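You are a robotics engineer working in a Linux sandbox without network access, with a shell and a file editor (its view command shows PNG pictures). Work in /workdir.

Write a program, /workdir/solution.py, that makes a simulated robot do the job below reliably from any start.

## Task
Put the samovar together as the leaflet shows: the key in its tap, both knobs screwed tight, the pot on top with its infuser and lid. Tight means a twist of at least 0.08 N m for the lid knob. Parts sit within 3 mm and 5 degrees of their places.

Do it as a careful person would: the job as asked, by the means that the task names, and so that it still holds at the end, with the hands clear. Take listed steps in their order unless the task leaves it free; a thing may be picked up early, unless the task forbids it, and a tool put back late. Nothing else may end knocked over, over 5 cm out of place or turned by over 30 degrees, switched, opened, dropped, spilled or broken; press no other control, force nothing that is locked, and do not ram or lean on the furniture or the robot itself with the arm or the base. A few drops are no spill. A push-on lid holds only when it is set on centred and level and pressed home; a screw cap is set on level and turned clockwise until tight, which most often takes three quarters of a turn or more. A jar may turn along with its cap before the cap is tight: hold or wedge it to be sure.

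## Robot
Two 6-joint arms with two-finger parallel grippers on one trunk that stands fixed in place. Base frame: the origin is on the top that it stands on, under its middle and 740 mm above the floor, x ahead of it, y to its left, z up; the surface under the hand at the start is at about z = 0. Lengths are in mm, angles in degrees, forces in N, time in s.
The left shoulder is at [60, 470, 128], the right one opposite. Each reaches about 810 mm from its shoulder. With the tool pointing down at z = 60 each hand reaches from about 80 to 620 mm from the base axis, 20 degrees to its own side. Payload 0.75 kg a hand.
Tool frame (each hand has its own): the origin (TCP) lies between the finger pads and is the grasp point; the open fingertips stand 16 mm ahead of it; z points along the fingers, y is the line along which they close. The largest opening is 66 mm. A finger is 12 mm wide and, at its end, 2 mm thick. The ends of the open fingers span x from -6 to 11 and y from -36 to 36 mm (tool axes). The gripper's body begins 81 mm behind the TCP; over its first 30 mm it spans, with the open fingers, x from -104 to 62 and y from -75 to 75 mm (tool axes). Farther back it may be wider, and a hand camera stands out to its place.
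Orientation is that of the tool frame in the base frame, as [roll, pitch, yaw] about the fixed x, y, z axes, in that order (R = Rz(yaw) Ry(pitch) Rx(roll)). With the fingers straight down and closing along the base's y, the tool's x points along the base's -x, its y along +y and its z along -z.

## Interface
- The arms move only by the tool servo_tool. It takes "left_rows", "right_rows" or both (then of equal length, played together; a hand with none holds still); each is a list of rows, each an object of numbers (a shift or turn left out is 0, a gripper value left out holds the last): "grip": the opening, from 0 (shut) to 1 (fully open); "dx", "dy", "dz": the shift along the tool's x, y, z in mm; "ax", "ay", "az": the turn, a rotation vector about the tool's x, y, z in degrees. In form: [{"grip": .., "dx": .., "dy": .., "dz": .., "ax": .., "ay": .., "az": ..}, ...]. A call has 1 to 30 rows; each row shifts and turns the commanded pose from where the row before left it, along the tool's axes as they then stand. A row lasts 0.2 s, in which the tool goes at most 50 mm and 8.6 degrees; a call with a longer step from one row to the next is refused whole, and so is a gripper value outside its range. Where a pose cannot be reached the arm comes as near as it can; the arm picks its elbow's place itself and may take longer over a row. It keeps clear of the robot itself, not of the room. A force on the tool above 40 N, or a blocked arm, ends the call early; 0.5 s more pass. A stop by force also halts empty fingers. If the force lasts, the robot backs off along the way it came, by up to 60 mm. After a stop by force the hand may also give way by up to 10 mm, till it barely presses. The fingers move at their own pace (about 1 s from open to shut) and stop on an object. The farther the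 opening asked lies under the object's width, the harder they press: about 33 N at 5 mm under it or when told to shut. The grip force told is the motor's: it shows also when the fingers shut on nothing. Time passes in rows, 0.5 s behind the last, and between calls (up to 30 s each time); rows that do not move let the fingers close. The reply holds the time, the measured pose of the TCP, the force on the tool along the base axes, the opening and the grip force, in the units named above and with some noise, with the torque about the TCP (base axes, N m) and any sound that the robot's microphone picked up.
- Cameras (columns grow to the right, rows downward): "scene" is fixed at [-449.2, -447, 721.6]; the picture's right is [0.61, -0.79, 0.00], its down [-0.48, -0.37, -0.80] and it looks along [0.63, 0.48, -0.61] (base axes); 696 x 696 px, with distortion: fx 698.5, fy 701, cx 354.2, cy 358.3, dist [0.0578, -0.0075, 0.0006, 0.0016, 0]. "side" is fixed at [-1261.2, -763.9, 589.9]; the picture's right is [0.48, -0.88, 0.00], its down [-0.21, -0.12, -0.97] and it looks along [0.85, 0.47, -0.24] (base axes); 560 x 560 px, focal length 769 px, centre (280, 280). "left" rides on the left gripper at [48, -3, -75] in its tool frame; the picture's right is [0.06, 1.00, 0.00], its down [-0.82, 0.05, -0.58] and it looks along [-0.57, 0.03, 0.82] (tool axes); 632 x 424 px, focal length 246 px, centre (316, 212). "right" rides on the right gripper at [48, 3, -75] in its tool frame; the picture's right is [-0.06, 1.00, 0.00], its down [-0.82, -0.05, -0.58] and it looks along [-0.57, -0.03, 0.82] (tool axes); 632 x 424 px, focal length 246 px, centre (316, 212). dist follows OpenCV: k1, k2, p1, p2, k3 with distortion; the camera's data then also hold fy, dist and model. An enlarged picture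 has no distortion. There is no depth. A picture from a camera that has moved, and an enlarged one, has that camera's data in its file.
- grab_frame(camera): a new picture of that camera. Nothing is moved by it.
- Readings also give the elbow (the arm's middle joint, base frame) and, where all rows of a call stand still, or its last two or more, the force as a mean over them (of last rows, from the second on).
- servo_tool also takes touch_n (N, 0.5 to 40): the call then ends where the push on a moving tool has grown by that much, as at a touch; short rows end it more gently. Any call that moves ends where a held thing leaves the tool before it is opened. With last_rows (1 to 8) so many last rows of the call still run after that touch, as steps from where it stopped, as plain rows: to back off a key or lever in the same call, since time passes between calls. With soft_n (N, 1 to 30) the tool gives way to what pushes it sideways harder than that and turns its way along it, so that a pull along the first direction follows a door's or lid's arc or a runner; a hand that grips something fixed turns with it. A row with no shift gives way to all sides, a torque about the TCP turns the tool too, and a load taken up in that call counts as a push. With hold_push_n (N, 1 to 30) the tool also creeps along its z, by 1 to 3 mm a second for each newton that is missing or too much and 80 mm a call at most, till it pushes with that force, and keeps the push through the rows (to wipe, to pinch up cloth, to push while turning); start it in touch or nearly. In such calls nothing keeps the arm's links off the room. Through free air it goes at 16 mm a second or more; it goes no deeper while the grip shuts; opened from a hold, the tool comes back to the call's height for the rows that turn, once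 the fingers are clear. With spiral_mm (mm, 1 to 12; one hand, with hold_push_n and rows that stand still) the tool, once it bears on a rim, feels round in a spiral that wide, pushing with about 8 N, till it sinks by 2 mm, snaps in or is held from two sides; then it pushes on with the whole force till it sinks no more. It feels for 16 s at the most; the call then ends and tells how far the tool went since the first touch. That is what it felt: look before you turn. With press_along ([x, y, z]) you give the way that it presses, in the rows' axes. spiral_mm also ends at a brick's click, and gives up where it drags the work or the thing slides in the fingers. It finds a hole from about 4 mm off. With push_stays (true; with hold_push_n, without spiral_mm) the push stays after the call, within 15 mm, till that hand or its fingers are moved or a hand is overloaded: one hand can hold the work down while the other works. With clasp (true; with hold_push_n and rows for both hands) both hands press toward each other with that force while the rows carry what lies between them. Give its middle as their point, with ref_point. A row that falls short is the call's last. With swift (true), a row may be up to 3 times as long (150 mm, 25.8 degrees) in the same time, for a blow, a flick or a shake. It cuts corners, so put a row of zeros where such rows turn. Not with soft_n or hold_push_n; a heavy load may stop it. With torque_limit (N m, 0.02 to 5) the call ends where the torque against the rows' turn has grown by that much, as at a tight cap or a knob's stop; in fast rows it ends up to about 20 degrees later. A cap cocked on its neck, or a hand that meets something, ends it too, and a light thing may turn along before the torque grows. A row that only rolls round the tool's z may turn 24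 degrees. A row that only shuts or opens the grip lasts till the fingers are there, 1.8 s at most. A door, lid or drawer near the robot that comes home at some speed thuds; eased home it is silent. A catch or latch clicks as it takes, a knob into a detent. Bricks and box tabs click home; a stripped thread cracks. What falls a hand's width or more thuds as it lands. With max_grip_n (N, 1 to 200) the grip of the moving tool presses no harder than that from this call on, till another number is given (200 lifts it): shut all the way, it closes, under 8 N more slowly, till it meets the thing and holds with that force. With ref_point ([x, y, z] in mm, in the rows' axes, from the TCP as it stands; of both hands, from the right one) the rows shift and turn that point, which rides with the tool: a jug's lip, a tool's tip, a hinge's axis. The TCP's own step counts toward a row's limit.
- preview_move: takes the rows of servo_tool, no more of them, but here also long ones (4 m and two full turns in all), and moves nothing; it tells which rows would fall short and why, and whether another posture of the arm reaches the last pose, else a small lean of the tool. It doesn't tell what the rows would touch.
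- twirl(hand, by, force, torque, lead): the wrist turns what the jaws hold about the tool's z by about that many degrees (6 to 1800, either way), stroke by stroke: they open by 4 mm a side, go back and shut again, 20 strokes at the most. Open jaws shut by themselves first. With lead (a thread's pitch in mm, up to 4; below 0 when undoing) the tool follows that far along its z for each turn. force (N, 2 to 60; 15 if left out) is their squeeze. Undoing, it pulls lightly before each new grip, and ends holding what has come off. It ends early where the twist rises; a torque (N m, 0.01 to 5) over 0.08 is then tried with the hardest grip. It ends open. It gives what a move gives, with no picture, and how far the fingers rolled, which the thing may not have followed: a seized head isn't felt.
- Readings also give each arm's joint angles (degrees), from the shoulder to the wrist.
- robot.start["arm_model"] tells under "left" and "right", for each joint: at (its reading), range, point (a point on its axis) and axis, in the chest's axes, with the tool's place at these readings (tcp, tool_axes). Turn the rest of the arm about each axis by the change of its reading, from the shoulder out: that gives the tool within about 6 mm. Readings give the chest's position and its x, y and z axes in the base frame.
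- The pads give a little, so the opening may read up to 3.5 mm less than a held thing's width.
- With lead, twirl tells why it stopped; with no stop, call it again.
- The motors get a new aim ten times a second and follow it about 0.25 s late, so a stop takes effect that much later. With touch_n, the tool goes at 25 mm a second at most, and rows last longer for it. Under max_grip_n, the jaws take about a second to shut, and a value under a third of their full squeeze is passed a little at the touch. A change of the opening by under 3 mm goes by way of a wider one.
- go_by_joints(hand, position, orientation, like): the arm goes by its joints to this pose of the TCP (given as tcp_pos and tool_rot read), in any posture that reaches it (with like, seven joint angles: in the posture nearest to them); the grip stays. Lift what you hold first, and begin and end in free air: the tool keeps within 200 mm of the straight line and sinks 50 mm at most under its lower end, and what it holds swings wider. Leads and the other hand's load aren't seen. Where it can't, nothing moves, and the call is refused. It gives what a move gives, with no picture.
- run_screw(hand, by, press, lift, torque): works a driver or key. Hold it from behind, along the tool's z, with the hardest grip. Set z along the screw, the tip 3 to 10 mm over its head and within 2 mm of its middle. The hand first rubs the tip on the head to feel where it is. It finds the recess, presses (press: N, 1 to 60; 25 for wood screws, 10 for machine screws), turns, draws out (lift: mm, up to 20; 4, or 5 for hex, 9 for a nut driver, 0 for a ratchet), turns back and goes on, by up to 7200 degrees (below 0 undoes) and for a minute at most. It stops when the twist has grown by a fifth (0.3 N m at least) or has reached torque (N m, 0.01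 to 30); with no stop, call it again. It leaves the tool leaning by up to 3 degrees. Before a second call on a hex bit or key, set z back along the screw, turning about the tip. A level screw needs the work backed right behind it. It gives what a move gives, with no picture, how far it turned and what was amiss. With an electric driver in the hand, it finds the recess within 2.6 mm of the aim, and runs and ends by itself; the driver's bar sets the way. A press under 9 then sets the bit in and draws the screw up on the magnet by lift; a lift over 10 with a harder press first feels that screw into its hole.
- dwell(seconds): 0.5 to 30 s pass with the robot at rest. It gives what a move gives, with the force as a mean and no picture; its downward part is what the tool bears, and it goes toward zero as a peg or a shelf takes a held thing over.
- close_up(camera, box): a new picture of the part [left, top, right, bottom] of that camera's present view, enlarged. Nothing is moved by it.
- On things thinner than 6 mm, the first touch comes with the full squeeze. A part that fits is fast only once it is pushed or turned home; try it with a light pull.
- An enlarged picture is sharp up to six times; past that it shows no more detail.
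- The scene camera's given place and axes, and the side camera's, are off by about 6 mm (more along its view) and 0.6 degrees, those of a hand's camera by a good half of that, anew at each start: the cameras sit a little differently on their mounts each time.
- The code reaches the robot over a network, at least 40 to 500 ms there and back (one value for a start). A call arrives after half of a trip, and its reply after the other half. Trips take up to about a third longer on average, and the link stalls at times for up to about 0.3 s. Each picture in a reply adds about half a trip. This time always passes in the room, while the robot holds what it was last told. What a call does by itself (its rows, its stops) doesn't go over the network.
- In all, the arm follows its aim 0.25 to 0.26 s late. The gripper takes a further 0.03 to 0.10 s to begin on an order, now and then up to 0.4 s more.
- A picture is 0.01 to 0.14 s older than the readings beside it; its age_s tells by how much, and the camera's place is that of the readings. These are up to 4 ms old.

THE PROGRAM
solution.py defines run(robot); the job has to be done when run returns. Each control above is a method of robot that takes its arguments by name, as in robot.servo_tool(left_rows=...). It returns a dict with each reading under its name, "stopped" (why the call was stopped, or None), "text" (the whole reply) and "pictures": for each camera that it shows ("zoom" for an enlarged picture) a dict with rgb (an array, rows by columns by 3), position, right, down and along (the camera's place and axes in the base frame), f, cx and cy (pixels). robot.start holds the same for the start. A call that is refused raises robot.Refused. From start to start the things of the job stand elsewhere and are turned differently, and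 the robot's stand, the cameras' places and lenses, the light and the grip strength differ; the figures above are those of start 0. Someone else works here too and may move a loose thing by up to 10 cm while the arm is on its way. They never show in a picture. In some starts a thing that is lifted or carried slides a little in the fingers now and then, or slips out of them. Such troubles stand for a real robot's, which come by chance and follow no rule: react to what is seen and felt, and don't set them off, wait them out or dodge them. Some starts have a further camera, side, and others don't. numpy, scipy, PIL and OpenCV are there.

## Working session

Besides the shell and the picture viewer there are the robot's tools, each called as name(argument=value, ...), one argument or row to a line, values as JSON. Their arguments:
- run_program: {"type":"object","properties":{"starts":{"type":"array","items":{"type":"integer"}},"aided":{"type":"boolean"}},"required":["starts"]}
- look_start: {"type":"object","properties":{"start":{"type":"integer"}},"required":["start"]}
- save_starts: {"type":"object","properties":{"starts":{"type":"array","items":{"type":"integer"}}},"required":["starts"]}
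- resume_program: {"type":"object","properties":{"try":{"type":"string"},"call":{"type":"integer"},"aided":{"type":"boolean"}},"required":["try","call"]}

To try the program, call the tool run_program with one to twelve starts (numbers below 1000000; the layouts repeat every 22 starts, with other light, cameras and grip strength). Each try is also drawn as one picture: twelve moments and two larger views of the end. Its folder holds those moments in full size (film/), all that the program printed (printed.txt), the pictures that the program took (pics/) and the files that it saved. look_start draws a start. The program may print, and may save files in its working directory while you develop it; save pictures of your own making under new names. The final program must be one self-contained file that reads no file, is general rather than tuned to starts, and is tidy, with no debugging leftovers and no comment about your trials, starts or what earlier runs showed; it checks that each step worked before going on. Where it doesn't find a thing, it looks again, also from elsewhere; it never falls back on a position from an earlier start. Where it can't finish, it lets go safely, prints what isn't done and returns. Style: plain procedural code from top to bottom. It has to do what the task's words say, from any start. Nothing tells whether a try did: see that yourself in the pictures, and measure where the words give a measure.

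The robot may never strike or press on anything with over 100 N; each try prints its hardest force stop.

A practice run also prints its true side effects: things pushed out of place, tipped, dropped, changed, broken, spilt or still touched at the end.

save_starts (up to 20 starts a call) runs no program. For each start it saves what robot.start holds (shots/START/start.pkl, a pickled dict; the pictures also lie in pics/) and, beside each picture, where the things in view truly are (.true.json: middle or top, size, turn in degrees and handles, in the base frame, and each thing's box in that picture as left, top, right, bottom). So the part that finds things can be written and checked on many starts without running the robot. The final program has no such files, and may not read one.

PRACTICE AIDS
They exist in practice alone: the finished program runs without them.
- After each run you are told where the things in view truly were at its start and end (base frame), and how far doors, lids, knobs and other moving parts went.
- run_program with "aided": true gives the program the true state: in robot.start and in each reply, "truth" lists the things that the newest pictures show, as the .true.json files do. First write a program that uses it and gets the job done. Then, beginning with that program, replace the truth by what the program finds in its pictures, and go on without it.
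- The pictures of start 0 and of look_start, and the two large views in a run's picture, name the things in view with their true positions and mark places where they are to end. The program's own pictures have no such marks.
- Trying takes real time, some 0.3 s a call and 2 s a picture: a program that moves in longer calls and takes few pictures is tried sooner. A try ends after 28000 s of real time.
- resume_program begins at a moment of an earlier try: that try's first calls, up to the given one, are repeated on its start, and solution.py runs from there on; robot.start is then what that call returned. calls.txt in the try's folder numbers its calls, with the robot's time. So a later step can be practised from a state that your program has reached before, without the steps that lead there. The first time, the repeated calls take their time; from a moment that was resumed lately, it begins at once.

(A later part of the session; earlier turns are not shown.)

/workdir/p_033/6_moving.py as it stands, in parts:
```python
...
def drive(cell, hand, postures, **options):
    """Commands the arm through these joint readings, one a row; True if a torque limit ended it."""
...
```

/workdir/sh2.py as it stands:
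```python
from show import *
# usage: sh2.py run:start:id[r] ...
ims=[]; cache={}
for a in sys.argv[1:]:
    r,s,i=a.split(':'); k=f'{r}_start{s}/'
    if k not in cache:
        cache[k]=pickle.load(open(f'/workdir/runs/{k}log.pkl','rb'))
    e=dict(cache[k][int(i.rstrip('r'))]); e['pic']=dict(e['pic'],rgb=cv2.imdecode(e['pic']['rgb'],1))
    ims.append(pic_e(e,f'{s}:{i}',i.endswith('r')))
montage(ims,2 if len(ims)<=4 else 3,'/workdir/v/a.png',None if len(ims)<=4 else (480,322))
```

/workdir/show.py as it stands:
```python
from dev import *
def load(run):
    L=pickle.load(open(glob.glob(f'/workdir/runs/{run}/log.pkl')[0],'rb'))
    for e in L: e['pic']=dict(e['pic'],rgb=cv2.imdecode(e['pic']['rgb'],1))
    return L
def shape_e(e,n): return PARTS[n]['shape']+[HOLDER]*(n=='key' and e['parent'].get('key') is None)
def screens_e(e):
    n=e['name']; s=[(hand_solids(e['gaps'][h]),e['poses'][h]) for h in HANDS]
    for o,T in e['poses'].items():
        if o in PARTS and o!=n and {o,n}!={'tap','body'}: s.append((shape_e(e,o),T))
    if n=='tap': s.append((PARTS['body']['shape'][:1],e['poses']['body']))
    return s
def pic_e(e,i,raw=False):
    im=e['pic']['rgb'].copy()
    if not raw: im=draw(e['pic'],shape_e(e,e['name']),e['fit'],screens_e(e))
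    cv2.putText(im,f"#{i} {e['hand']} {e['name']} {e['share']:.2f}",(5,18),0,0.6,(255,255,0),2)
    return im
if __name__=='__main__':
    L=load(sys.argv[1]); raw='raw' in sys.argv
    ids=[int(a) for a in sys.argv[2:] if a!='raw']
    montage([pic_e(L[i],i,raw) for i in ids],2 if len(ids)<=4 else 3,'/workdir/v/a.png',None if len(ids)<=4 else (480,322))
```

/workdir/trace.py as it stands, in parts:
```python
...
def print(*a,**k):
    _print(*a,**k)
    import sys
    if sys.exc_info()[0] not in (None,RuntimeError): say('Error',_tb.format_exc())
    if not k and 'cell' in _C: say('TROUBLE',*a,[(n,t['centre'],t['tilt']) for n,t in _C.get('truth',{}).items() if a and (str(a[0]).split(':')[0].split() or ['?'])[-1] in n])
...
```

run_program(
  starts=[215,180,181,182,183,184],
  aided=true,
)

```text
start 215: the program ran to its end; ended at 746 s after 213 calls; force stops 0; side effects: urn key on the floor; picture: runs/034_start215/film.png
truly, at the start (base frame, mm): brass samovar middle [233.0, 2.0, 92.0], turned -92.0 degrees; tap key middle [36.0, 234.0, 38.0], turned -95.0 degrees; samovar lid middle [190.0, 277.0, 26.0], turned -95.0 degrees; samovar crown middle [112.0, -308.0, 24.0], turned -87.0 degrees; flowered samovar pot middle [272.0, -267.0, 44.0], turned -87.0 degrees; tea infuser middle [162.0, -213.0, 26.0], turned -87.0 degrees; china pot lid middle [201.0, -337.0, 21.0], turned -87.0 degrees; lid knob middle [60.0, 348.0, 18.0], turned -95.0 degrees; lid knob middle [56.0, 293.0, 18.0], turned -95.0 degrees; green tray middle [190.0, -269.0, 7.0], turned -87.0 degrees; green tray middle [140.0, 281.0, 15.0], turned -95.0 degrees; samovar leaflet middle [491.0, 334.0, 133.0], turned -85.0 degrees
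truly, at the end (base frame, mm): brass samovar middle [233.0, 2.0, 92.0], turned -92.0 degrees; tap key middle [-146.0, 74.0, -731.0], turned -178.0 degrees; samovar lid middle [190.0, 278.0, 26.0], turned -95.0 degrees; samovar crown middle [112.0, -308.0, 24.0], turned -87.0 degrees; flowered samovar pot middle [272.0, -267.0, 44.0], turned -87.0 degrees; tea infuser middle [162.0, -213.0, 26.0], turned -87.0 degrees; china pot lid middle [201.0, -337.0, 21.0], turned -87.0 degrees; lid knob middle [61.0, 349.0, 18.0], turned -95.0 degrees; lid knob middle [56.0, 294.0, 18.0], turned -95.0 degrees; green tray middle [190.0, -269.0, 7.0], turned -87.0 degrees; green tray middle [140.0, 282.0, 15.0], turned -95.0 degrees; samovar leaflet middle [491.0, 334.0, 133.0], turned -85.0 degrees
key: DROPPED
key: it was not found
key: it was not found
key: it was not found
key: it was not found
key: it was not found
key: it was not found
key: it was not found
key: it was not found
key: it was not found
Not done: key

start 180: the program ran to its end; ended at 818 s after 247 calls; force stops 0; side effects: urn key on the floor; picture: runs/034_start180/film.png
truly, at the start (base frame, mm): brass samovar middle [205.0, 24.0, 92.0], turned -91.0 degrees; tap key middle [37.0, 233.0, 38.0], turned -87.0 degrees; samovar lid middle [183.0, 297.0, 26.0], turned -87.0 degrees; samovar crown middle [94.0, -283.0, 24.0], turned -89.0 degrees; flowered samovar pot middle [255.0, -246.0, 44.0], turned -89.0 degrees; tea infuser middle [147.0, -189.0, 26.0], turned -89.0 degrees; china pot lid middle [183.0, -314.0, 21.0], turned -89.0 degrees; lid knob middle [45.0, 348.0, 18.0], turned -87.0 degrees; lid knob middle [48.0, 293.0, 18.0], turned -87.0 degrees; samovar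 leaflet middle [467.0, 244.0, 133.0], turned -81.0 degrees; green tray middle [133.0, 294.0, 15.0], turned -87.0 degrees; green tray middle [173.0, -246.0, 7.0], turned -89.0 degrees
truly, at the end (base frame, mm): brass samovar middle [205.0, 24.0, 92.0], turned -91.0 degrees; tap key middle [-909.0, 20.0, -731.0], turned -46.0 degrees; samovar lid middle [184.0, 298.0, 26.0], turned -87.0 degrees; samovar crown middle [94.0, -283.0, 24.0], turned -89.0 degrees; flowered samovar pot middle [255.0, -246.0, 44.0], turned -89.0 degrees; tea infuser middle [147.0, -189.0, 26.0], turned -89.0 degrees; china pot lid middle [183.0, -314.0, 21.0], turned -89.0 degrees; lid knob middle [46.0, 350.0, 18.0], turned -87.0 degrees; lid knob middle [49.0, 295.0, 18.0], turned -87.0 degrees; green tray middle [173.0, -246.0, 7.0], turned -89.0 degrees; green tray middle [134.0, 295.0, 15.0], turned -87.0 degrees; samovar leaflet middle [467.0, 244.0, 133.0], turned -81.0 degrees
key: DROPPED
key: it was not found
key: it was not found
key: it was not found
key: it was not found
key: it was not found
key: it was not found
key: it was not found
key: it was not found
key: it was not found
Not done: key

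start 181: the program ran to its end; ended at 816 s after 205 calls; force stops 0; side effects: none; picture: runs/034_start181/film.png
truly, at the start (base frame, mm): brass samovar middle [202.0, 2.0, 92.0], turned -88.0 degrees; tap key middle [34.0, 212.0, 38.0], turned -92.0 degrees; samovar lid middle [186.0, 262.0, 26.0], turned -92.0 degrees; samovar crown middle [75.0, -297.0, 24.0], turned -90.0 degrees; flowered samovar pot middle [237.0, -264.0, 44.0], turned -90.0 degrees; tea infuser middle [131.0, -204.0, 26.0], turned -90.0 degrees; china pot lid middle [163.0, -331.0, 21.0], turned -90.0 degrees; lid knob middle [52.0, 327.0, 18.0], turned -92.0 degrees; lid knob middle [51.0, 272.0, 18.0], turned -92.0 degrees; samovar leaflet middle [491.0, 345.0, 133.0], turned -94.0 degrees; green tray middle [155.0, -262.0, 7.0], turned -90.0 degrees; green tray middle [136.0, 264.0, 15.0], turned -92.0 degrees
truly, at the end (base frame, mm): brass samovar middle [267.0, 43.0, 92.0], turned -91.0 degrees; tap key middle [36.0, 222.0, 60.0], turned 180.0 degrees; samovar lid middle [186.0, 263.0, 26.0], turned -92.0 degrees; samovar crown middle [75.0, -297.0, 24.0], turned -90.0 degrees; flowered samovar pot middle [237.0, -264.0, 44.0], turned -90.0 degrees; tea infuser middle [131.0, -204.0, 26.0], turned -90.0 degrees; china pot lid middle [163.0, -331.0, 21.0], turned -90.0 degrees; lid knob middle [53.0, 327.0, 18.0], turned -92.0 degrees; lid knob middle [51.0, 272.0, 18.0], turned -92.0 degrees; green tray middle [155.0, -262.0, 7.0], turned -90.0 degrees; green tray middle [136.0, 265.0, 15.0], turned -92.0 degrees; samovar leaflet middle [491.0, 345.0, 133.0], turned -94.0 degrees
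key: DROPPED
key: it was not found
key: it was not found
key: it was not found
key: it was not found
key: it was not found
key: it was not found
key: it was not found
key: it was not found
key: it was not found
Not done: key

start 182: the program ran to its end; ended at 1609 s after 620 calls; force stops 6, the hardest at 48 N; side effects: none; picture: runs/034_start182/film.png
truly, at the start (base frame, mm): brass samovar middle [228.0, -4.0, 92.0], turned -86.0 degrees; tap key middle [58.0, 245.0, 38.0], turned -93.0 degrees; samovar lid middle [210.0, 293.0, 26.0], turned -93.0 degrees; samovar crown middle [84.0, -299.0, 24.0], turned -89.0 degrees; flowered samovar pot middle [245.0, -262.0, 44.0], turned -89.0 degrees; tea infuser middle [137.0, -205.0, 26.0], turned -89.0 degrees; china pot lid middle [172.0, -330.0, 21.0], turned -89.0 degrees; lid knob middle [78.0, 359.0, 18.0], turned -93.0 degrees; lid knob middle [76.0, 304.0, 18.0], turned -93.0 degrees; samovar leaflet middle [504.0, 339.0, 133.0], turned -89.0 degrees; green tray middle [160.0, 295.0, 15.0], turned -93.0 degrees; green tray middle [163.0, -262.0, 7.0], turned -89.0 degrees
truly, at the end (base frame, mm): brass samovar middle [228.0, -4.0, 92.0], turned -86.0 degrees; tap key middle [34.0, 283.0, 13.0], turned -22.0 degrees; samovar lid middle [214.0, 296.0, 26.0], turned -95.0 degrees; samovar crown middle [84.0, -299.0, 24.0], turned -89.0 degrees; flowered samovar pot middle [245.0, -262.0, 44.0], turned -89.0 degrees; tea infuser middle [137.0, -205.0, 26.0], turned -89.0 degrees; china pot lid middle [172.0, -330.0, 21.0], turned -89.0 degrees; lid knob middle [84.0, 366.0, 18.0], turned -94.0 degrees; lid knob middle [79.0, 314.0, 18.0], turned -95.0 degrees; green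 tray middle [164.0, 300.0, 15.0], turned -95.0 degrees; green tray middle [163.0, -262.0, 7.0], turned -89.0 degrees; samovar leaflet middle [504.0, 339.0, 133.0], turned -89.0 degrees
key: DROPPED
key: no grip suits its place
key: no grip is in reach
key: no grip is in reach
key: stopped in row 3 (left hand): the force on the tool passed its limit at 48 N (the readings are from after the stop); the commanded pose is now the measured one
key: stopped in row 2 (left hand): the force on the tool passed its limit at 45 N (the readings are from after the stop); the commanded pose is now the measured one
key: stopped in row 1 (left hand): the force on the tool passed its limit at 43 N (the readings are from after the stop); the commanded pose is now the measured one
key: stopped in row 3 (left hand): the force on the tool passed its limit at 40 N (the readings are from after the stop); the commanded pose is now the measured one
key: stopped in row 3 (left hand): the force on the tool passed its limit at 42 N (the readings are from after the stop); the commanded pose is now the measured one
key: stopped in row 3 (left hand): the force on the tool passed its limit at 42 N (the readings are from after the stop); the commanded pose is now the measured one
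Not done: key

start 183: the program ran to its end; ended at 609 s after 202 calls; force stops 0; side effects: none; picture: runs/034_start183/film.png
truly, at the start (base frame, mm): brass samovar middle [210.0, 9.0, 92.0], turned -90.0 degrees; tap key middle [34.0, 204.0, 38.0], turned -81.0 degrees; samovar lid middle [175.0, 281.0, 26.0], turned -81.0 degrees; samovar crown middle [78.0, -270.0, 24.0], turned -94.0 degrees; flowered samovar pot middle [242.0, -248.0, 44.0], turned -94.0 degrees; tea infuser middle [139.0, -181.0, 26.0], turned -94.0 degrees; china pot lid middle [163.0, -309.0, 21.0], turned -94.0 degrees; lid knob middle [32.0, 320.0, 18.0], turned -81.0 degrees; lid knob middle [40.0, 266.0, 18.0], turned -81.0 degrees; green tray middle [160.0, -241.0, 7.0], turned -94.0 degrees; green tray middle [125.0, 274.0, 15.0], turned -81.0 degrees; samovar leaflet middle [504.0, 318.0, 133.0], turned -78.0 degrees
truly, at the end (base frame, mm): brass samovar middle [210.0, 9.0, 92.0], turned -90.0 degrees; tap key middle [35.0, 241.0, 13.0], turned 74.0 degrees; samovar lid middle [174.0, 281.0, 26.0], turned -82.0 degrees; samovar crown middle [78.0, -270.0, 24.0], turned -94.0 degrees; flowered samovar pot middle [242.0, -248.0, 44.0], turned -94.0 degrees; tea infuser middle [139.0, -181.0, 26.0], turned -94.0 degrees; china pot lid middle [163.0, -309.0, 21.0], turned -94.0 degrees; lid knob middle [32.0, 321.0, 18.0], turned -82.0 degrees; lid knob middle [45.0, 269.0, 18.0], turned -79.0 degrees; green tray middle [125.0, 274.0, 15.0], turned -82.0 degrees; green tray middle [160.0, -241.0, 7.0], turned -94.0 degrees; samovar leaflet middle [504.0, 318.0, 133.0], turned -78.0 degrees
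key: DROPPED
key: DROPPED
key: no grip is in reach
key: no grip is in reach
key: no grip is in reach
key: no grip is in reach
key: no grip is in reach
key: no grip is in reach
key: no grip is in reach
key: no grip is in reach
Not done: key

start 184: the program ran to its end; ended at 1541 s after 423 calls; force stops 0; side effects: none; picture: runs/034_start184/film.png
truly, at the start (base frame, mm): brass samovar middle [201.0, 11.0, 92.0], turned -93.0 degrees; tap key middle [53.0, 208.0, 38.0], turned -93.0 degrees; samovar lid middle [206.0, 255.0, 26.0], turned -93.0 degrees; samovar crown middle [70.0, -274.0, 24.0], turned -96.0 degrees; flowered samovar pot middle [235.0, -258.0, 44.0], turned -96.0 degrees; tea infuser middle [134.0, -188.0, 26.0], turned -96.0 degrees; china pot lid middle [154.0, -316.0, 21.0], turned -96.0 degrees; lid knob middle [74.0, 322.0, 18.0], turned -93.0 degrees; lid knob middle [72.0, 267.0, 18.0], turned -93.0 degrees; samovar leaflet middle [520.0, 302.0, 133.0], turned -72.0 degrees; green tray middle [153.0, -248.0, 7.0], turned -96.0 degrees; green tray middle [156.0, 257.0, 15.0], turned -93.0 degrees
truly, at the end (base frame, mm): brass samovar middle [201.0, 11.0, 92.0], turned -93.0 degrees; tap key middle [46.0, 256.0, 13.0], turned 13.0 degrees; samovar lid middle [207.0, 258.0, 26.0], turned -94.0 degrees; samovar crown middle [70.0, -274.0, 24.0], turned -96.0 degrees; flowered samovar pot middle [235.0, -258.0, 44.0], turned -96.0 degrees; tea infuser middle [134.0, -188.0, 26.0], turned -96.0 degrees; china pot lid middle [154.0, -316.0, 21.0], turned -96.0 degrees; lid knob middle [75.0, 324.0, 18.0], turned -93.0 degrees; lid knob middle [72.0, 269.0, 18.0], turned -93.0 degrees; green tray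 middle [157.0, 259.0, 15.0], turned -93.0 degrees; green tray middle [153.0, -248.0, 7.0], turned -96.0 degrees; samovar leaflet middle [520.0, 302.0, 133.0], turned -72.0 degrees
key: DROPPED
key: DROPPED
key: no grip is in reach
key: no grip is in reach
key: no grip is in reach
key: no grip is in reach
key: no grip is in reach
key: no grip is in reach
key: no grip is in reach
key: no grip is in reach
Not done: key
```

```bash
cd /workdir; for s in 182 183 184 181; do echo == $s; grep -E "TROUBLE|lowered|!!|Error|DROP|REST|plan|confirm left key True|confirm right key True" runs/034_start$s/trace.txt | cut -c1-210 | awk 'NR>1' | head -$([ $s = 182 ] && echo 60 || echo 14); done
```

```text
== 182
[146] plan left key tilt 0 tool 0 joints [-92.   -3.8 128.1   0.9  55.1  89.5]
[161] DROP key [ 63.4 248.1  52.8]
[161] TROUBLE key: DROPPED [('tap key', [17.0, 264.0, 19.0], 110)]
[168] confirm left key True [ 33.6 250.   33.1] 118 (array([ 35.3, 253.3,  34.6]), np.float64(-121.6), 'lean', 117.9, [([13.0, 264.0, 18.0], 117)])
[227] plan left key tilt 100 tool 20 joints [-119.2    6.5  129.    20.9   57.3   66.3]
[249] REST left key [ 35.8 277.4  12.5] lean 90 joints [-95.7  -3.4 138.5 -10.1  40.   63.8]
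[265] lowered 15.1
[271] confirm left key True [ 31.6 274.   33.1] 118 (array([ 29.9, 274.9,  38.1]), np.float64(-40.3), 'lean', 121.9, [([11.0, 261.0, 19.0], 121)])
[287] plan left key tilt 80 tool 41 joints [-118.7   26.8  111.5   17.4   81.3   15.5]
[300] REST left key [59.2 69.1  9.9] lean 90 joints [ -82.7   25.1  105.3  -11.2   44.2 -122. ]
[323] lowered 10.8
[328] confirm left key True [60.4 68.4 15.8] 99 (array([58.2, 71.2, 15.8]), np.float64(117.2), 'lean', 98.3, [([83.0, 97.0, 9.0], 99)])
[330] plan left key tilt 80 tool 22 joints [ -79.4   16.4  119.6  -20.3   26.4 -107. ]
[346] REST left key [ 55.5 243.5   8.2] lean 0 joints [-120.9   45.   102.7   34.9  107.9 -163.1]
[357] lowered 26.7
[363] confirm left key True [  7.5 205.1  15.8] 99 (array([  9.7, 205. ,  18.3]), np.float64(6.8), 'lean', 104.1, [([20.0, 179.0, 12.0], 105)])
[365] plan left key tilt 100 tool 5 joints [-96.3  16.1 116.   -2.9  51.1 -15.7]
[379] REST left key [-11.6 185.6  10.7] lean 90 joints [-106.3   14.6  119.    15.4   47.  -102.1]
[402] lowered 3.4
[407] confirm left key True [ -9.1 182.5  15.8] 99 (array([ -7.8, 182.5,  14.7]), np.float64(76.2), 'lean', 100.2, [([23.0, 176.0, 9.0], 99)])
[409] plan left key tilt -60 tool 40 joints [-72.8  30.3 106.8 -32.6  71.9 140.3]
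[422] REST left key [ 55.5 243.5   8.2] lean 0 joints [-111.    35.2  101.3   22.4   99.7   14.7]
[434] lowered 25.6
[436] TROUBLE key: no grip suits its place [('tap key', [34.0, 284.0, 13.0], 99)]
[486] confirm left key True [ 20.  258.4  33.1] 118 (array([ 21.9, 254.8,  28.5]), np.float64(157.1), 'lean', 110.7, [([34.0, 284.0, 13.0], 99)])
[488] plan left key None
[489] plan right key None
[489] TROUBLE key: no grip is in reach [('tap key', [34.0, 284.0, 13.0], 99)]
[539] confirm left key True [ 22.  258.4  33.1] 118 (array([ 22.4, 255. ,  28.5]), np.float64(156.8), 'lean', 110.6, [([34.0, 284.0, 13.0], 99)])
[541] plan left key None
[542] plan right key None
[542] TROUBLE key: no grip is in reach [('tap key', [34.0, 284.0, 13.0], 99)]
[548] confirm left key True [ 24.8 250.3   7.4] 75 (array([ 23.6, 250.6,  16.7]), np.float64(155.3), 'lean', 98.6, [([34.0, 284.0, 13.0], 99)])
[550] plan left key tilt -110 tool 12 joints [-102.8    1.7  134.5    6.7   54.3    4.1]
[560] !! servo_tool stopped in row 3 (left hand): the force on the tool passed its limit at 48 N (the readings are from after the stop); the commanded pose is now the measured one ['stops so far: 1, the hardest
[560] TROUBLE key: stopped in row 3 (left hand): the force on the tool passed its limit at 48 N (the readings are from after the stop); the commanded pose is now the measured one [('tap key', [34.0, 284.0, 13.0
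[561] !! servo_tool None ['stops so far: 1, the hardest at 48 N']
[562] !! servo_tool None ['stops so far: 1, the hardest at 48 N']
[562] plan left key tilt -110 tool 11 joints [-102.4    1.2  134.6    6.2   54.5    4.9]
[563] !! servo_tool None ['stops so far: 1, the hardest at 48 N']
[564] !! servo_tool None ['stops so far: 1, the hardest at 48 N']
[567] !! servo_tool None ['stops so far: 1, the hardest at 48 N']
[568] !! servo_tool None ['stops so far: 1, the hardest at 48 N']
[570] !! servo_tool None ['stops so far: 1, the hardest at 48 N']
[571] !! servo_tool None ['stops so far: 1, the hardest at 48 N']
[572] !! servo_tool stopped in row 2 (left hand): the force on the tool passed its limit at 45 N (the readings are from after the stop); the commanded pose is now the measured one ['stops so far: 2, the hardest
[572] TROUBLE key: stopped in row 2 (left hand): the force on the tool passed its limit at 45 N (the readings are from after the stop); the commanded pose is now the measured one [('tap key', [34.0, 284.0, 13.0
[573] !! servo_tool None ['stops so far: 2, the hardest at 48 N']
[574] !! servo_tool None ['stops so far: 2, the hardest at 48 N']
[574] plan left key tilt -110 tool 11 joints [-102.3    1.1  134.5    6.1   54.8    4.9]
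[575] !! servo_tool None ['stops so far: 2, the hardest at 48 N']
[576] !! servo_tool None ['stops so far: 2, the hardest at 48 N']
[579] !! servo_tool None ['stops so far: 2, the hardest at 48 N']
[580] !! servo_tool None ['stops so far: 2, the hardest at 48 N']
[582] !! servo_tool None ['stops so far: 2, the hardest at 48 N']
[583] !! servo_tool None ['stops so far: 2, the hardest at 48 N']
[584] !! servo_tool stopped in row 1 (left hand): the force on the tool passed its limit at 43 N (the readings are from after the stop); the commanded pose is now the measured one ['stops so far: 3, the hardest
[584] TROUBLE key: stopped in row 1 (left hand): the force on the tool passed its limit at 43 N (the readings are from after the stop); the commanded pose is now the measured one [('tap key', [34.0, 284.0, 13.0
[585] !! servo_tool None ['stops so far: 3, the hardest at 48 N']
[586] !! servo_tool None ['stops so far: 3, the hardest at 48 N']
== 183
[49] plan left key tilt 0 tool 0 joints [ -95.3    4.   121.4    2.7   55.3 -102.9]
[67] DROP key [ 31.2 200.3  48.5]
[67] TROUBLE key: DROPPED [('tap key', [58.0, 195.0, 13.0], 99)]
[80] confirm left key True [ 31.8 178.4  15.8] 99 (array([ 33.6, 179.3,  17.3]), np.float64(120.6), 'lean', 97.8, [([58.0, 195.0, 13.0], 99)])
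[82] plan left key tilt 75 tool 23 joints [-69.8   7.3 132.4 -32.4  40.4 -72.7]
[96] REST left key [ 34.2 204.    8.2] lean 0 joints [-118.8   48.3   91.5   34.6  111.4 -159.1]
[116] lowered 5.5
[122] confirm left key True [ 33.  207.    8.2] 0 (array([ 33.9, 205. ,   8.2]), np.float64(120.3), 'lean', 0.0, [([34.0, 204.0, 38.0], 0)])
[124] plan left key tilt 0 tool 0 joints [ -95.5    4.2  121.3    2.7   55.2 -125.4]
[143] DROP key [ 38.2 197.9  52.9]
[143] TROUBLE key: DROPPED [('tap key', [35.0, 241.0, 13.0], 99)]
[150] confirm left key True [ 63.1 231.5  15.8] 99 (array([ 63.2, 231.3,  18. ]), np.float64(-107.5), 'lean', 99.9, [([35.0, 241.0, 13.0], 99)])
[152] plan left key None
[153] plan right key None
== 184
[51] plan left key tilt 0 tool 0 joints [-90.3   2.8 121.6  -2.1  55.2 -87.6]
[65] DROP key [ 48.3 206.5  47.2]
[65] TROUBLE key: DROPPED [('tap key', [113.0, 198.0, 13.0], 99)]
[72] confirm left key True [ 81.9 201.   15.8] 99 (array([ 82.4, 201.2,  17.3]), np.float64(86.5), 'lean', 98.2, [([113.0, 199.0, 13.0], 99)])
[74] plan left key tilt 75 tool 24 joints [-58.3  18.5 117.  -28.   57.8 -39.4]
[97] REST left key [ 51.7 209.    8.2] lean 0 joints [-116.    45.6   94.4   31.2  109.  -157.2]
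[121] lowered 5.3
[141] confirm left key True [  2.9 199.   32.8] 108 (array([ 52.7, 209.3,   8.2]), np.float64(119.6), 'lean', 0.0, [([54.0, 209.0, 38.0], 0)])
[143] plan left key tilt 0 tool 0 joints [ -90.     2.   122.4   -2.3   54.9 -120.4]
[158] DROP key [ 54.5 202.   48.5]
[158] TROUBLE key: DROPPED [('tap key', [47.0, 256.0, 13.0], 99)]
[212] confirm left key True [ 54.5 226.9  15.8] 99 (array([ 52.2, 227.8,  17.2]), np.float64(-168.1), 'lean', 98.1, [([46.0, 256.0, 13.0], 99)])
[214] plan left key None
[215] plan right key None
== 181
[49] plan left key tilt 0 tool 0 joints [-95.8   2.3 122.6  -2.3  53.3 -92.6]
[66] DROP key [ 29.4 221.6  51.7]
[66] TROUBLE key: DROPPED [('tap key', [35.0, 222.0, 60.0], 3)]
[204] TROUBLE key: it was not found [('tap key', [36.0, 222.0, 60.0], 0)]
[204] TROUBLE key: it was not found [('tap key', [36.0, 222.0, 60.0], 0)]
[204] TROUBLE key: it was not found [('tap key', [36.0, 222.0, 60.0], 0)]
[204] TROUBLE key: it was not found [('tap key', [36.0, 222.0, 60.0], 0)]
[204] TROUBLE key: it was not found [('tap key', [36.0, 222.0, 60.0], 0)]
[204] TROUBLE key: it was not found [('tap key', [36.0, 222.0, 60.0], 0)]
[204] TROUBLE key: it was not found [('tap key', [36.0, 222.0, 60.0], 0)]
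[204] TROUBLE key: it was not found [('tap key', [36.0, 222.0, 60.0], 0)]
[204] TROUBLE key: it was not found [('tap key', [36.0, 222.0, 60.0], 0)]
[205] TROUBLE Not done: key []
```

```bash
cd /workdir; grep -E "see left key" runs/034_start182/trace.txt | awk -F'[][]' '$2>=160 && ($2<172 || $2>225)' | cut -c1-100 | awk 'NR%1==0' | grep -v "share 0.[0-4]" | head -50; for s in 183 184 181; do echo $s; grep -E "see left key" runs/034_start$s/trace.txt | grep -v "share 0.[0-3]" | tail -4 | cut -c1-100; done
```

```text
[168]   see left key #107 share 0.65 sig 1.2 d [-1.9 -2.3 -1.8] [ 7.9 -2.7 -2.9] search
[170]   see left key #110 share 0.59 sig 1.5 d [-0.7  0.7 -1.7] [ 0.  -1.1  0.5] 
[230]   see left key #144 share 0.65 sig 1.1 d [-0.9 -2.2 -1.2] [0.5 0.1 0. ] 
[234]   see left key #146 share 0.65 sig 0.8 d [ 0.3  0.3 -0.5] [-0.7  0.2  0.1] 
[249]   see left key #147 share 0.62 sig 2.8 d [ 1.6 -0.4 -1.5] [-1.3  1.5  3.1] 
[249]   see left key #148 share 0.61 sig 1.8 d [ 1.6 -0.4 -1.6] [-1.3  1.6  3. ] 
[249]   see left key #149 share 0.63 sig 1.0 d [ 1.6  0.2 -1.6] [-1.1  1.2  4.6] 
[249]   see left key #150 share 0.63 sig 2.9 d [-0.7 -0.8  4.1] [ -5.5 -12.6   0.3] 
[249]   see left key #151 share 0.63 sig 3.2 d [ 5.1 -0.4 -6.3] [ 2.5 15.7  5.7] 
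[249]   see left key #153 share 0.58 sig 2.4 d [ 2.2 -0.9 -1.2] [-1.3 -5.9  3.8] 
[249]   see left key #156 share 0.62 sig 3.2 d [ 6.9 -2.4  8.4] [-1.5  1.5  3.1] 
[249]   see left key #157 share 0.63 sig 2.2 d [ 1.6 -0.3  6.5] [-1.3  1.5  3.2] 
[249]   see left key #158 share 0.63 sig 2.3 d [-3.8  1.6  4.7] [-1.4  1.5  3. ] 
[249]   see left key #159 share 0.60 sig 2.7 d [ 5.3 -2.8  6.5] [-3.3 -3.4  2.5] 
[249]   see left key #160 share 0.64 sig 1.2 d [ 1.6 -0.2 -1.5] [-1.2  1.4  3.8] 
[249]   see left key #161 share 0.63 sig 1.9 d [-3.8  1.6 -3.3] [-1.4  1.5  3. ] 
[249]   see left key #163 share 0.63 sig 2.5 d [ 1.6 -0.4 -8.4] [-1.5  1.6  3. ] 
[249]   see left key #166 share 0.63 sig 3.8 d [  1.5  -0.4 -13.5] [-1.5  1.6  2.8] 
[249]   see left key #167 share 0.56 sig 2.8 d [-2.5  0.3 -8.1] [-2.6 -0.3  2.3] 
[249]   see left key #170 share 0.56 sig 4.4 d [ -2.7   0.5 -14.1] [-2.5 -0.1  2.6] 
[251]   see left key #171 share 0.64 sig 0.7 d [0.2 0.3 0.3] [-0.5 -0.2  0.5] 
[271]   see left key #177 share 0.56 sig 1.5 d [-2.9  0.7  2.9] [-7.5 -9.9 -0.8] search
[273]   see left key #180 share 0.64 sig 0.9 d [-0.3  0.2 -0.6] [-0.1 -0.8 -0.1] 
[285]   see left key #189 share 0.79 sig 1.5 d [-0.5 -0.1  0.2] [ 0.2 -0.6  1.4] 
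[290]   see left key #192 share 0.59 sig 1.7 d [-1.2  0.3  0.7] [-1.2 -1.4 -0.2] 
[294]   see left key #194 share 0.61 sig 1.3 d [0.  0.5 0.1] [-1.1 -0.4 -0.3] 
[300]   see left key #195 share 0.61 sig 1.1 d [ 1.4  0.6 -1.6] [-0.2  1.3 -0.8] 
[300]   see left key #196 share 0.59 sig 0.7 d [ 1.3  0.7 -1.6] [-0.4  1.2 -0.6] 
[300]   see left key #197 share 0.61 sig 0.5 d [ 1.6  0.4 -1.6] [-0.8  0.7 -2.2] 
[300]   see left key #198 share 0.61 sig 2.9 d [-0.6 -1.1  3.8] [  8.4 -11.   -1.5] 
[300]   see left key #199 share 0.61 sig 2.9 d [ 4.8  2.7 -6.1] [-8.6 13.6 -1.4] 
[300]   see left key #201 share 0.50 sig 4.1 d [ 2.2  1.3 -5.7] [-7.7 16.1  2.2] 
[300]   see left key #203 share 0.50 sig 3.1 d [ 2.6  2.  -3.5] [ 2.9 -6.1 -6.6] 
[300]   see left key #205 share 0.61 sig 2.0 d [1.5 0.4 6.3] [-0.2  1.2 -1.6] 
[300]   see left key #206 share 0.61 sig 1.4 d [-2.  -2.2  2.4] [-0.7  0.7 -2.2] 
[300]   see left key #207 share 0.61 sig 2.0 d [5.1 3.  2.4] [-0.2  1.2 -1.5] 
[300]   see left key #208 share 0.61 sig 0.6 d [ 1.6  0.4 -1.6] [-0.6  0.9 -1.9] 
[300]   see left key #210 share 0.60 sig 1.9 d [ 4.9  3.3 -4.5] [-0.   1.4 -0.5] 
[300]   see left key #211 share 0.61 sig 2.3 d [ 1.6  0.4 -8.8] [-0.8  0.8 -2. ] 
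[300]   see left key #213 share 0.61 sig 2.9 d [ 5.1  3.  -9.6] [-0.8  0.8 -2.1] 
[300]   see left key #214 share 0.60 sig 3.6 d [  1.4   0.6 -13.4] [-0.   1.2 -0.9] 
[300]   see left key #216 share 0.54 sig 2.7 d [ 3.1  2.2 -4.3] [ 4.5 -2.   1. ] 
[303]   see left key #219 share 0.58 sig 0.7 d [ 0.2 -0.1 -0. ] [-0.6  0.2  0.5] 
[328]   see left key #223 share 0.57 sig 2.2 d [-0.4  0.8  3.9] [-11.6 -12.    1.1] search
[330]   see left key #226 share 0.55 sig 5.7 d [-0.6  2.8  3.2] [ 5.2  6.1 -0.7] 
[333]   see left key #227 share 0.58 sig 2.0 d [-0.   1.3  2.8] [-1.   1.6 -0.2] 
[337]   see left key #228 share 0.55 sig 2.4 d [0.3 0.6 1.9] [ 0.9  2.2 -0.2] 
[346]   see left key #229 share 0.57 sig 2.8 d [0.7 0.1 1.1] [2.6 3.8 2.7] 
[346]   see left key #230 share 0.57 sig 2.1 d [ 0.8 -0.   1. ] [3.8 4.7 2.5] 
[346]   see left key #231 share 0.56 sig 1.0 d [ 0.8 -0.   0.8] [3.8 4.5 2.7] 
183
[199]   see left key #228 share 0.48 sig 3.0 d [-0.2 -3.4 -4.6] [-17.4  -8.    3.1] search
[199]   see left key #229 share 0.40 sig 0.9 d [-0.3  0.3 -5.4] [3.7 4.  0.9] search
[201]   see left key #230 share 0.50 sig 4.9 d [0.1 1.2 0.5] [ 6.  -2.   1.9] 
[201]   see left key #231 share 0.50 sig 2.7 d [0.1 1.4 0.8] [ 7.  -2.2  2. ] 
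184
[415]   see left key #864 share 0.43 sig 1.5 d [-0.6  4.6  1.9] [ 9.2 -7.1  3.1] search
[416]   see left key #870 share 0.46 sig 2.0 d [2.4 5.7 2.3] [-14.2   1.   -5.4] search
[420]   see left key #877 share 0.53 sig 0.9 d [-1.5 -1.3  0.5] [-2.6 -5.9 -1.9] search
[422]   see left key #880 share 0.54 sig 3.7 d [ 1.2  1.  -0.7] [ 4.2 -0.7  1.8] 
181
[127]   see left key #202 share 0.46 sig 1.1 d [0.8 0.  5.9] [-2.   0.8 -1.5] search
[128]   see left key #205 share 0.43 sig 1.1 d [ 3.  -3.2 -0.8] [ 7.5  2.4 -1.5] search
[129]   see left key #208 share 0.56 sig 2.8 d [-0.3  1.7 -4.4] [-0.7  2.1 12.5] search
[129]   see left key #213 share 0.40 sig 0.9 d [ 0.5 -0.1 -4.3] [-3.4  0.6  0.6] search
```

```bash
cd /workdir; grep -E "see left key" runs/034_start182/trace.txt | awk -F'[][]' '$2>=346' | grep -v "share 0.[0-4]" | awk '{print $1,$5,$7}' | tr '\n' ';' | cut -c1-1200; echo; grep -E "see left key" runs/034_start183/trace.txt | awk -F'[][]' '$2>=150 && $2<=152' | awk '{print $1,$5,$7}' | tr '\n' ';'; grep -E "see left key" runs/034_start184/trace.txt | awk -F'[][]' '$2>=212 && $2<=214' | awk '{print $1,$5,$7}' | tr '\n' ';'; python sh2.py 034:182:107 034:182:146 034:182:171 034:182:192 034:182:223 034:182:231 034:183:230 034:184:880 034:181:208
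```

```text
[346] #229 0.57;[346] #230 0.57;[346] #231 0.56;[346] #232 0.56;[346] #233 0.55;[346] #238 0.53;[346] #239 0.58;[346] #240 0.57;[346] #241 0.56;[346] #242 0.57;[346] #243 0.57;[346] #244 0.56;[346] #245 0.57;[346] #246 0.60;[346] #247 0.55;[346] #248 0.57;[346] #249 0.57;[346] #251 0.56;[348] #253 0.55;[363] #259 0.69;[363] #260 0.52;[365] #262 0.63;[368] #263 0.59;[371] #264 0.65;[379] #265 0.69;[379] #266 0.66;[379] #267 0.70;[379] #268 0.67;[379] #269 0.69;[379] #271 0.54;[379] #274 0.66;[379] #275 0.67;[379] #276 0.67;[379] #277 0.66;[379] #278 0.70;[379] #279 0.67;[379] #280 0.68;[379] #281 0.70;[379] #282 0.65;[379] #283 0.69;[379] #284 0.69;[379] #285 0.66;[379] #287 0.50;[381] #289 0.70;[407] #293 0.63;[407] #295 0.50;[409] #296 0.56;[412] #297 0.62;[416] #299 0.61;[422] #300 0.59;[422] #301 0.59;[422] #302 0.60;[422] #304 0.62;[422] #306 0.54;[422] #309 0.59;[422] #310 0.61;[422] #313 0.60;[422] #314 0.62;[422] #317 0.59;[424] #324 0.65;[468] #418 0.60;[470] #429 0.50;[470] #433 0.56;[486] #456 0.56;[495] #478 0.60;[521] #556 0.57;[521] #559 0.52;[521] #560 0.62;[522] #562 0.50;[522] #563 0.51;[523] #569 0.50;[539] #600 0.55;[548] #622 0.53;[550] #625 0.53;[553] #626 0.56;

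[150] #159 0.32;[150] #160 0.22;[150] #161 0.24;[150] #162 0.53;[150] #163 0.43;[150] #164 0.37;[152] #165 0.56;[212] #308 0.28;[212] #309 0.22;[212] #310 0.18;[212] #311 0.53;[212] #312 0.42;[212] #313 0.36;[214] #314 0.51;[214] #315 0.52;
```

View /workdir/v/a.png

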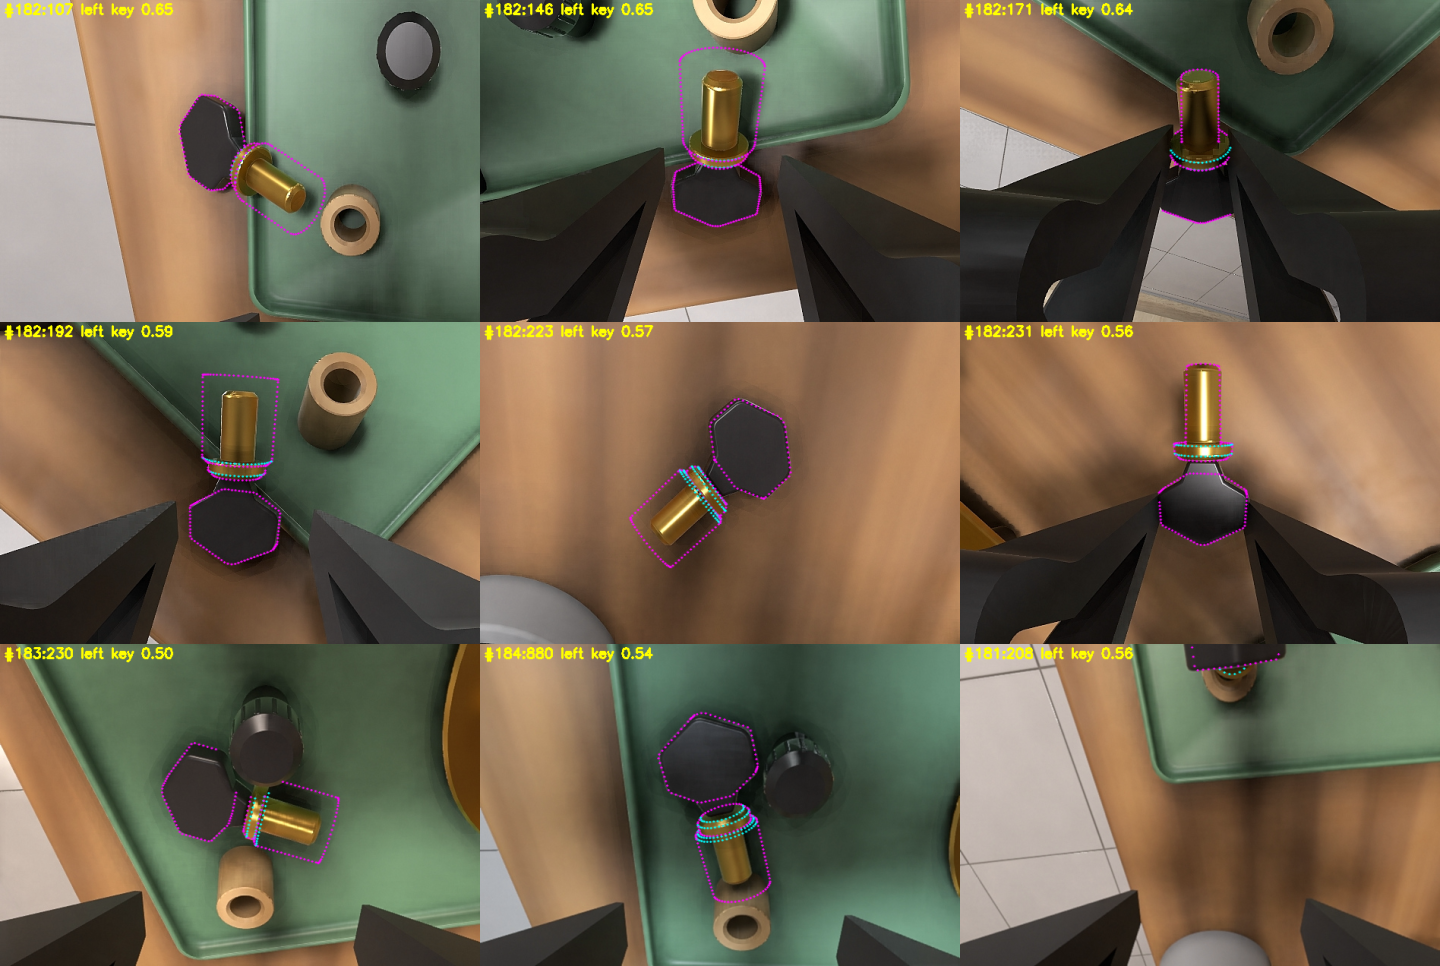

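```bash
cd /workdir; awk -F'[][]' '($2>=346 && $2<=359) || ($2>=548 && $2<=560)' runs/034_start182/trace.txt | grep -v "see left key.*share 0.[0-4]" | grep -v "^\[346\]   see left key" | cut -c1-150 | head -50; grep -n "holder" runs/034_start182/trace.txt | cut -c1-120 | head; python - <<'EOF'
import pickle,numpy as np
np.set_printoptions(precision=1,suppress=True)
for d in pickle.load(open('/workdir/runs/034_start182/drive.pkl','rb')):
    if 549<=d['call']<=561: print(d['call'],d['n'],d['cmd']-d['q'],d['f'])
EOF
python sh2.py 034:182:622 034:182:626 034:182:253 034:182:324
```

```text
[346] REST left key [ 55.5 243.5   8.2] lean 0 joints [-120.9   45.   102.7   34.9  107.9 -163.1]
[347] travel left [ 43.6 237.3  99.7] miss [-0.2  1.4 -3.1 -0.   0.   0.6]
[348]   see left key #253 share 0.55 sig 1.3 d [ 0.4 -0.6  0. ] [-0.9 -1.1 -1. ] 
[348]   unseen left holder
[351] settle 3 miss [-0.1 -0.4 -2.3 -0.1 -0.2  0.1]
[352]    low [ 0.1 -0.2 32.9  0.   0.  -0. ] [3.23, 4.52, 2.65]
[353]    low [-0.1 -0.6 30.9 -0.1  0.1 -0.1] [2.31, 3.42, 2.71]
[354]    low [-0.4 -0.5 29.4 -0.1  0.  -0. ] [2.44, 3.37, 2.71]
[355]    low [-0.7 -1.  27.1 -0.3  0.2 -0.1] [1.08, 1.68, 2.9]
[356]    low [-0.6 -0.7 26.8 -0.1  0.  -0. ] [0.87, 2.78, 7.09]
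[357]    low [-0.5 -0.7 26.7 -0.2 -0.   0.1] [-1.19, 0.64, 11.5]
[357] lowered 26.7
[358] gap left 45.6 45.4 0.1
[548]   see left key #622 share 0.53 sig 1.5 d [ 4.4 -1.7 -5.1] [-0.7 -3.   9.2] search
[548] confirm left key True [ 24.8 250.3   7.4] 75 (array([ 23.6, 250.6,  16.7]), np.float64(155.3), 'lean', 98.6, [([34.0, 284.0, 13.0], 99)])
[549] travel left [ 39.7 294.1 123. ] miss [ 0.2 -1.7 -1.2  1.  -0.3 -0.2]
[550]   see left key #625 share 0.53 sig 1.7 d [-1.2  0.8  3.4] [-0.6  0.3 -1.4] 
[550] plan left key tilt -110 tool 12 joints [-102.8    1.7  134.5    6.7   54.3    4.1]
[551] travel left [ 30.6 280.9  75.8] miss [-1.8 -3.3 -1.1  1.3  0.3  0.2]
[552] gap left 45.6 45.2 0.1
[553]   see left key #626 share 0.56 sig 1.3 d [0.2 0.7 3.2] [-0.2  0.6 -0.2] 
[554]   see left left knob #627 share 0.80 sig 3.2 d [ 4.   8.1 -1.4] [0.2 0.4 0.8] 
[555] settle 1 miss [ 1.1 -0.5  7.   0.5  0.4  0.1]
[557]   see left key #628 share 0.57 sig 1.2 d [0.  0.5 2.1] [-0.4  0.6  0.1] 
[558] settle 1 miss [-0.8 -0.4  2.6  0.1 -0.4  0.1]
[560] !! servo_tool stopped in row 3 (left hand): the force on the tool passed its limit at 48 N (the readings are from after the stop); the commanded
[560] TROUBLE key: stopped in row 3 (left hand): the force on the tool passed its limit at 48 N (the readings are from after the stop); the commanded 
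485:[348]   unseen left holder
612:[425]   see left holder #325 share 0.45 sig 1.5 d [-3.2  2.9  1.7] [ 0.4  0.7 -0.4] 
613:[425]   see left holder #326 share 0.44 sig 1.0 d [-3.2  2.8  1.8] [ 0.3  0.7 -0.2] 
1119:[620] END {'body': ([261.9, -2.9, -0.0], np.float64(-85.6)), 'holder': ([55.3, 243.6, 8.3], np.float64(87.4)), 'tap
549 9 [ 0.8 -0.4  0.  -1.3  0.1  1.1] [-1.35, -5.29, 2.02]
551 10 [ 0.2  0.5 -0.6 -1.3  0.5  0.8] [1.27, 5.33, -1.35]
555 3 [ 0.2  0.7 -0.  -1.3  0.4  0.7] [-0.57, 0.49, 3.75]
556 6 [-0.1  0.8 -0.1 -1.3  0.3  0.7] [-0.67, 0.17, 3.88]
558 3 [-0.1  0.6 -0.  -1.5  0.1  0.7] [0.96, 0.12, 3.54]
559 6 [ 0.2  1.   0.5 -1.2 -0.7  0.6] [-1.43, 0.44, 20.43]
```

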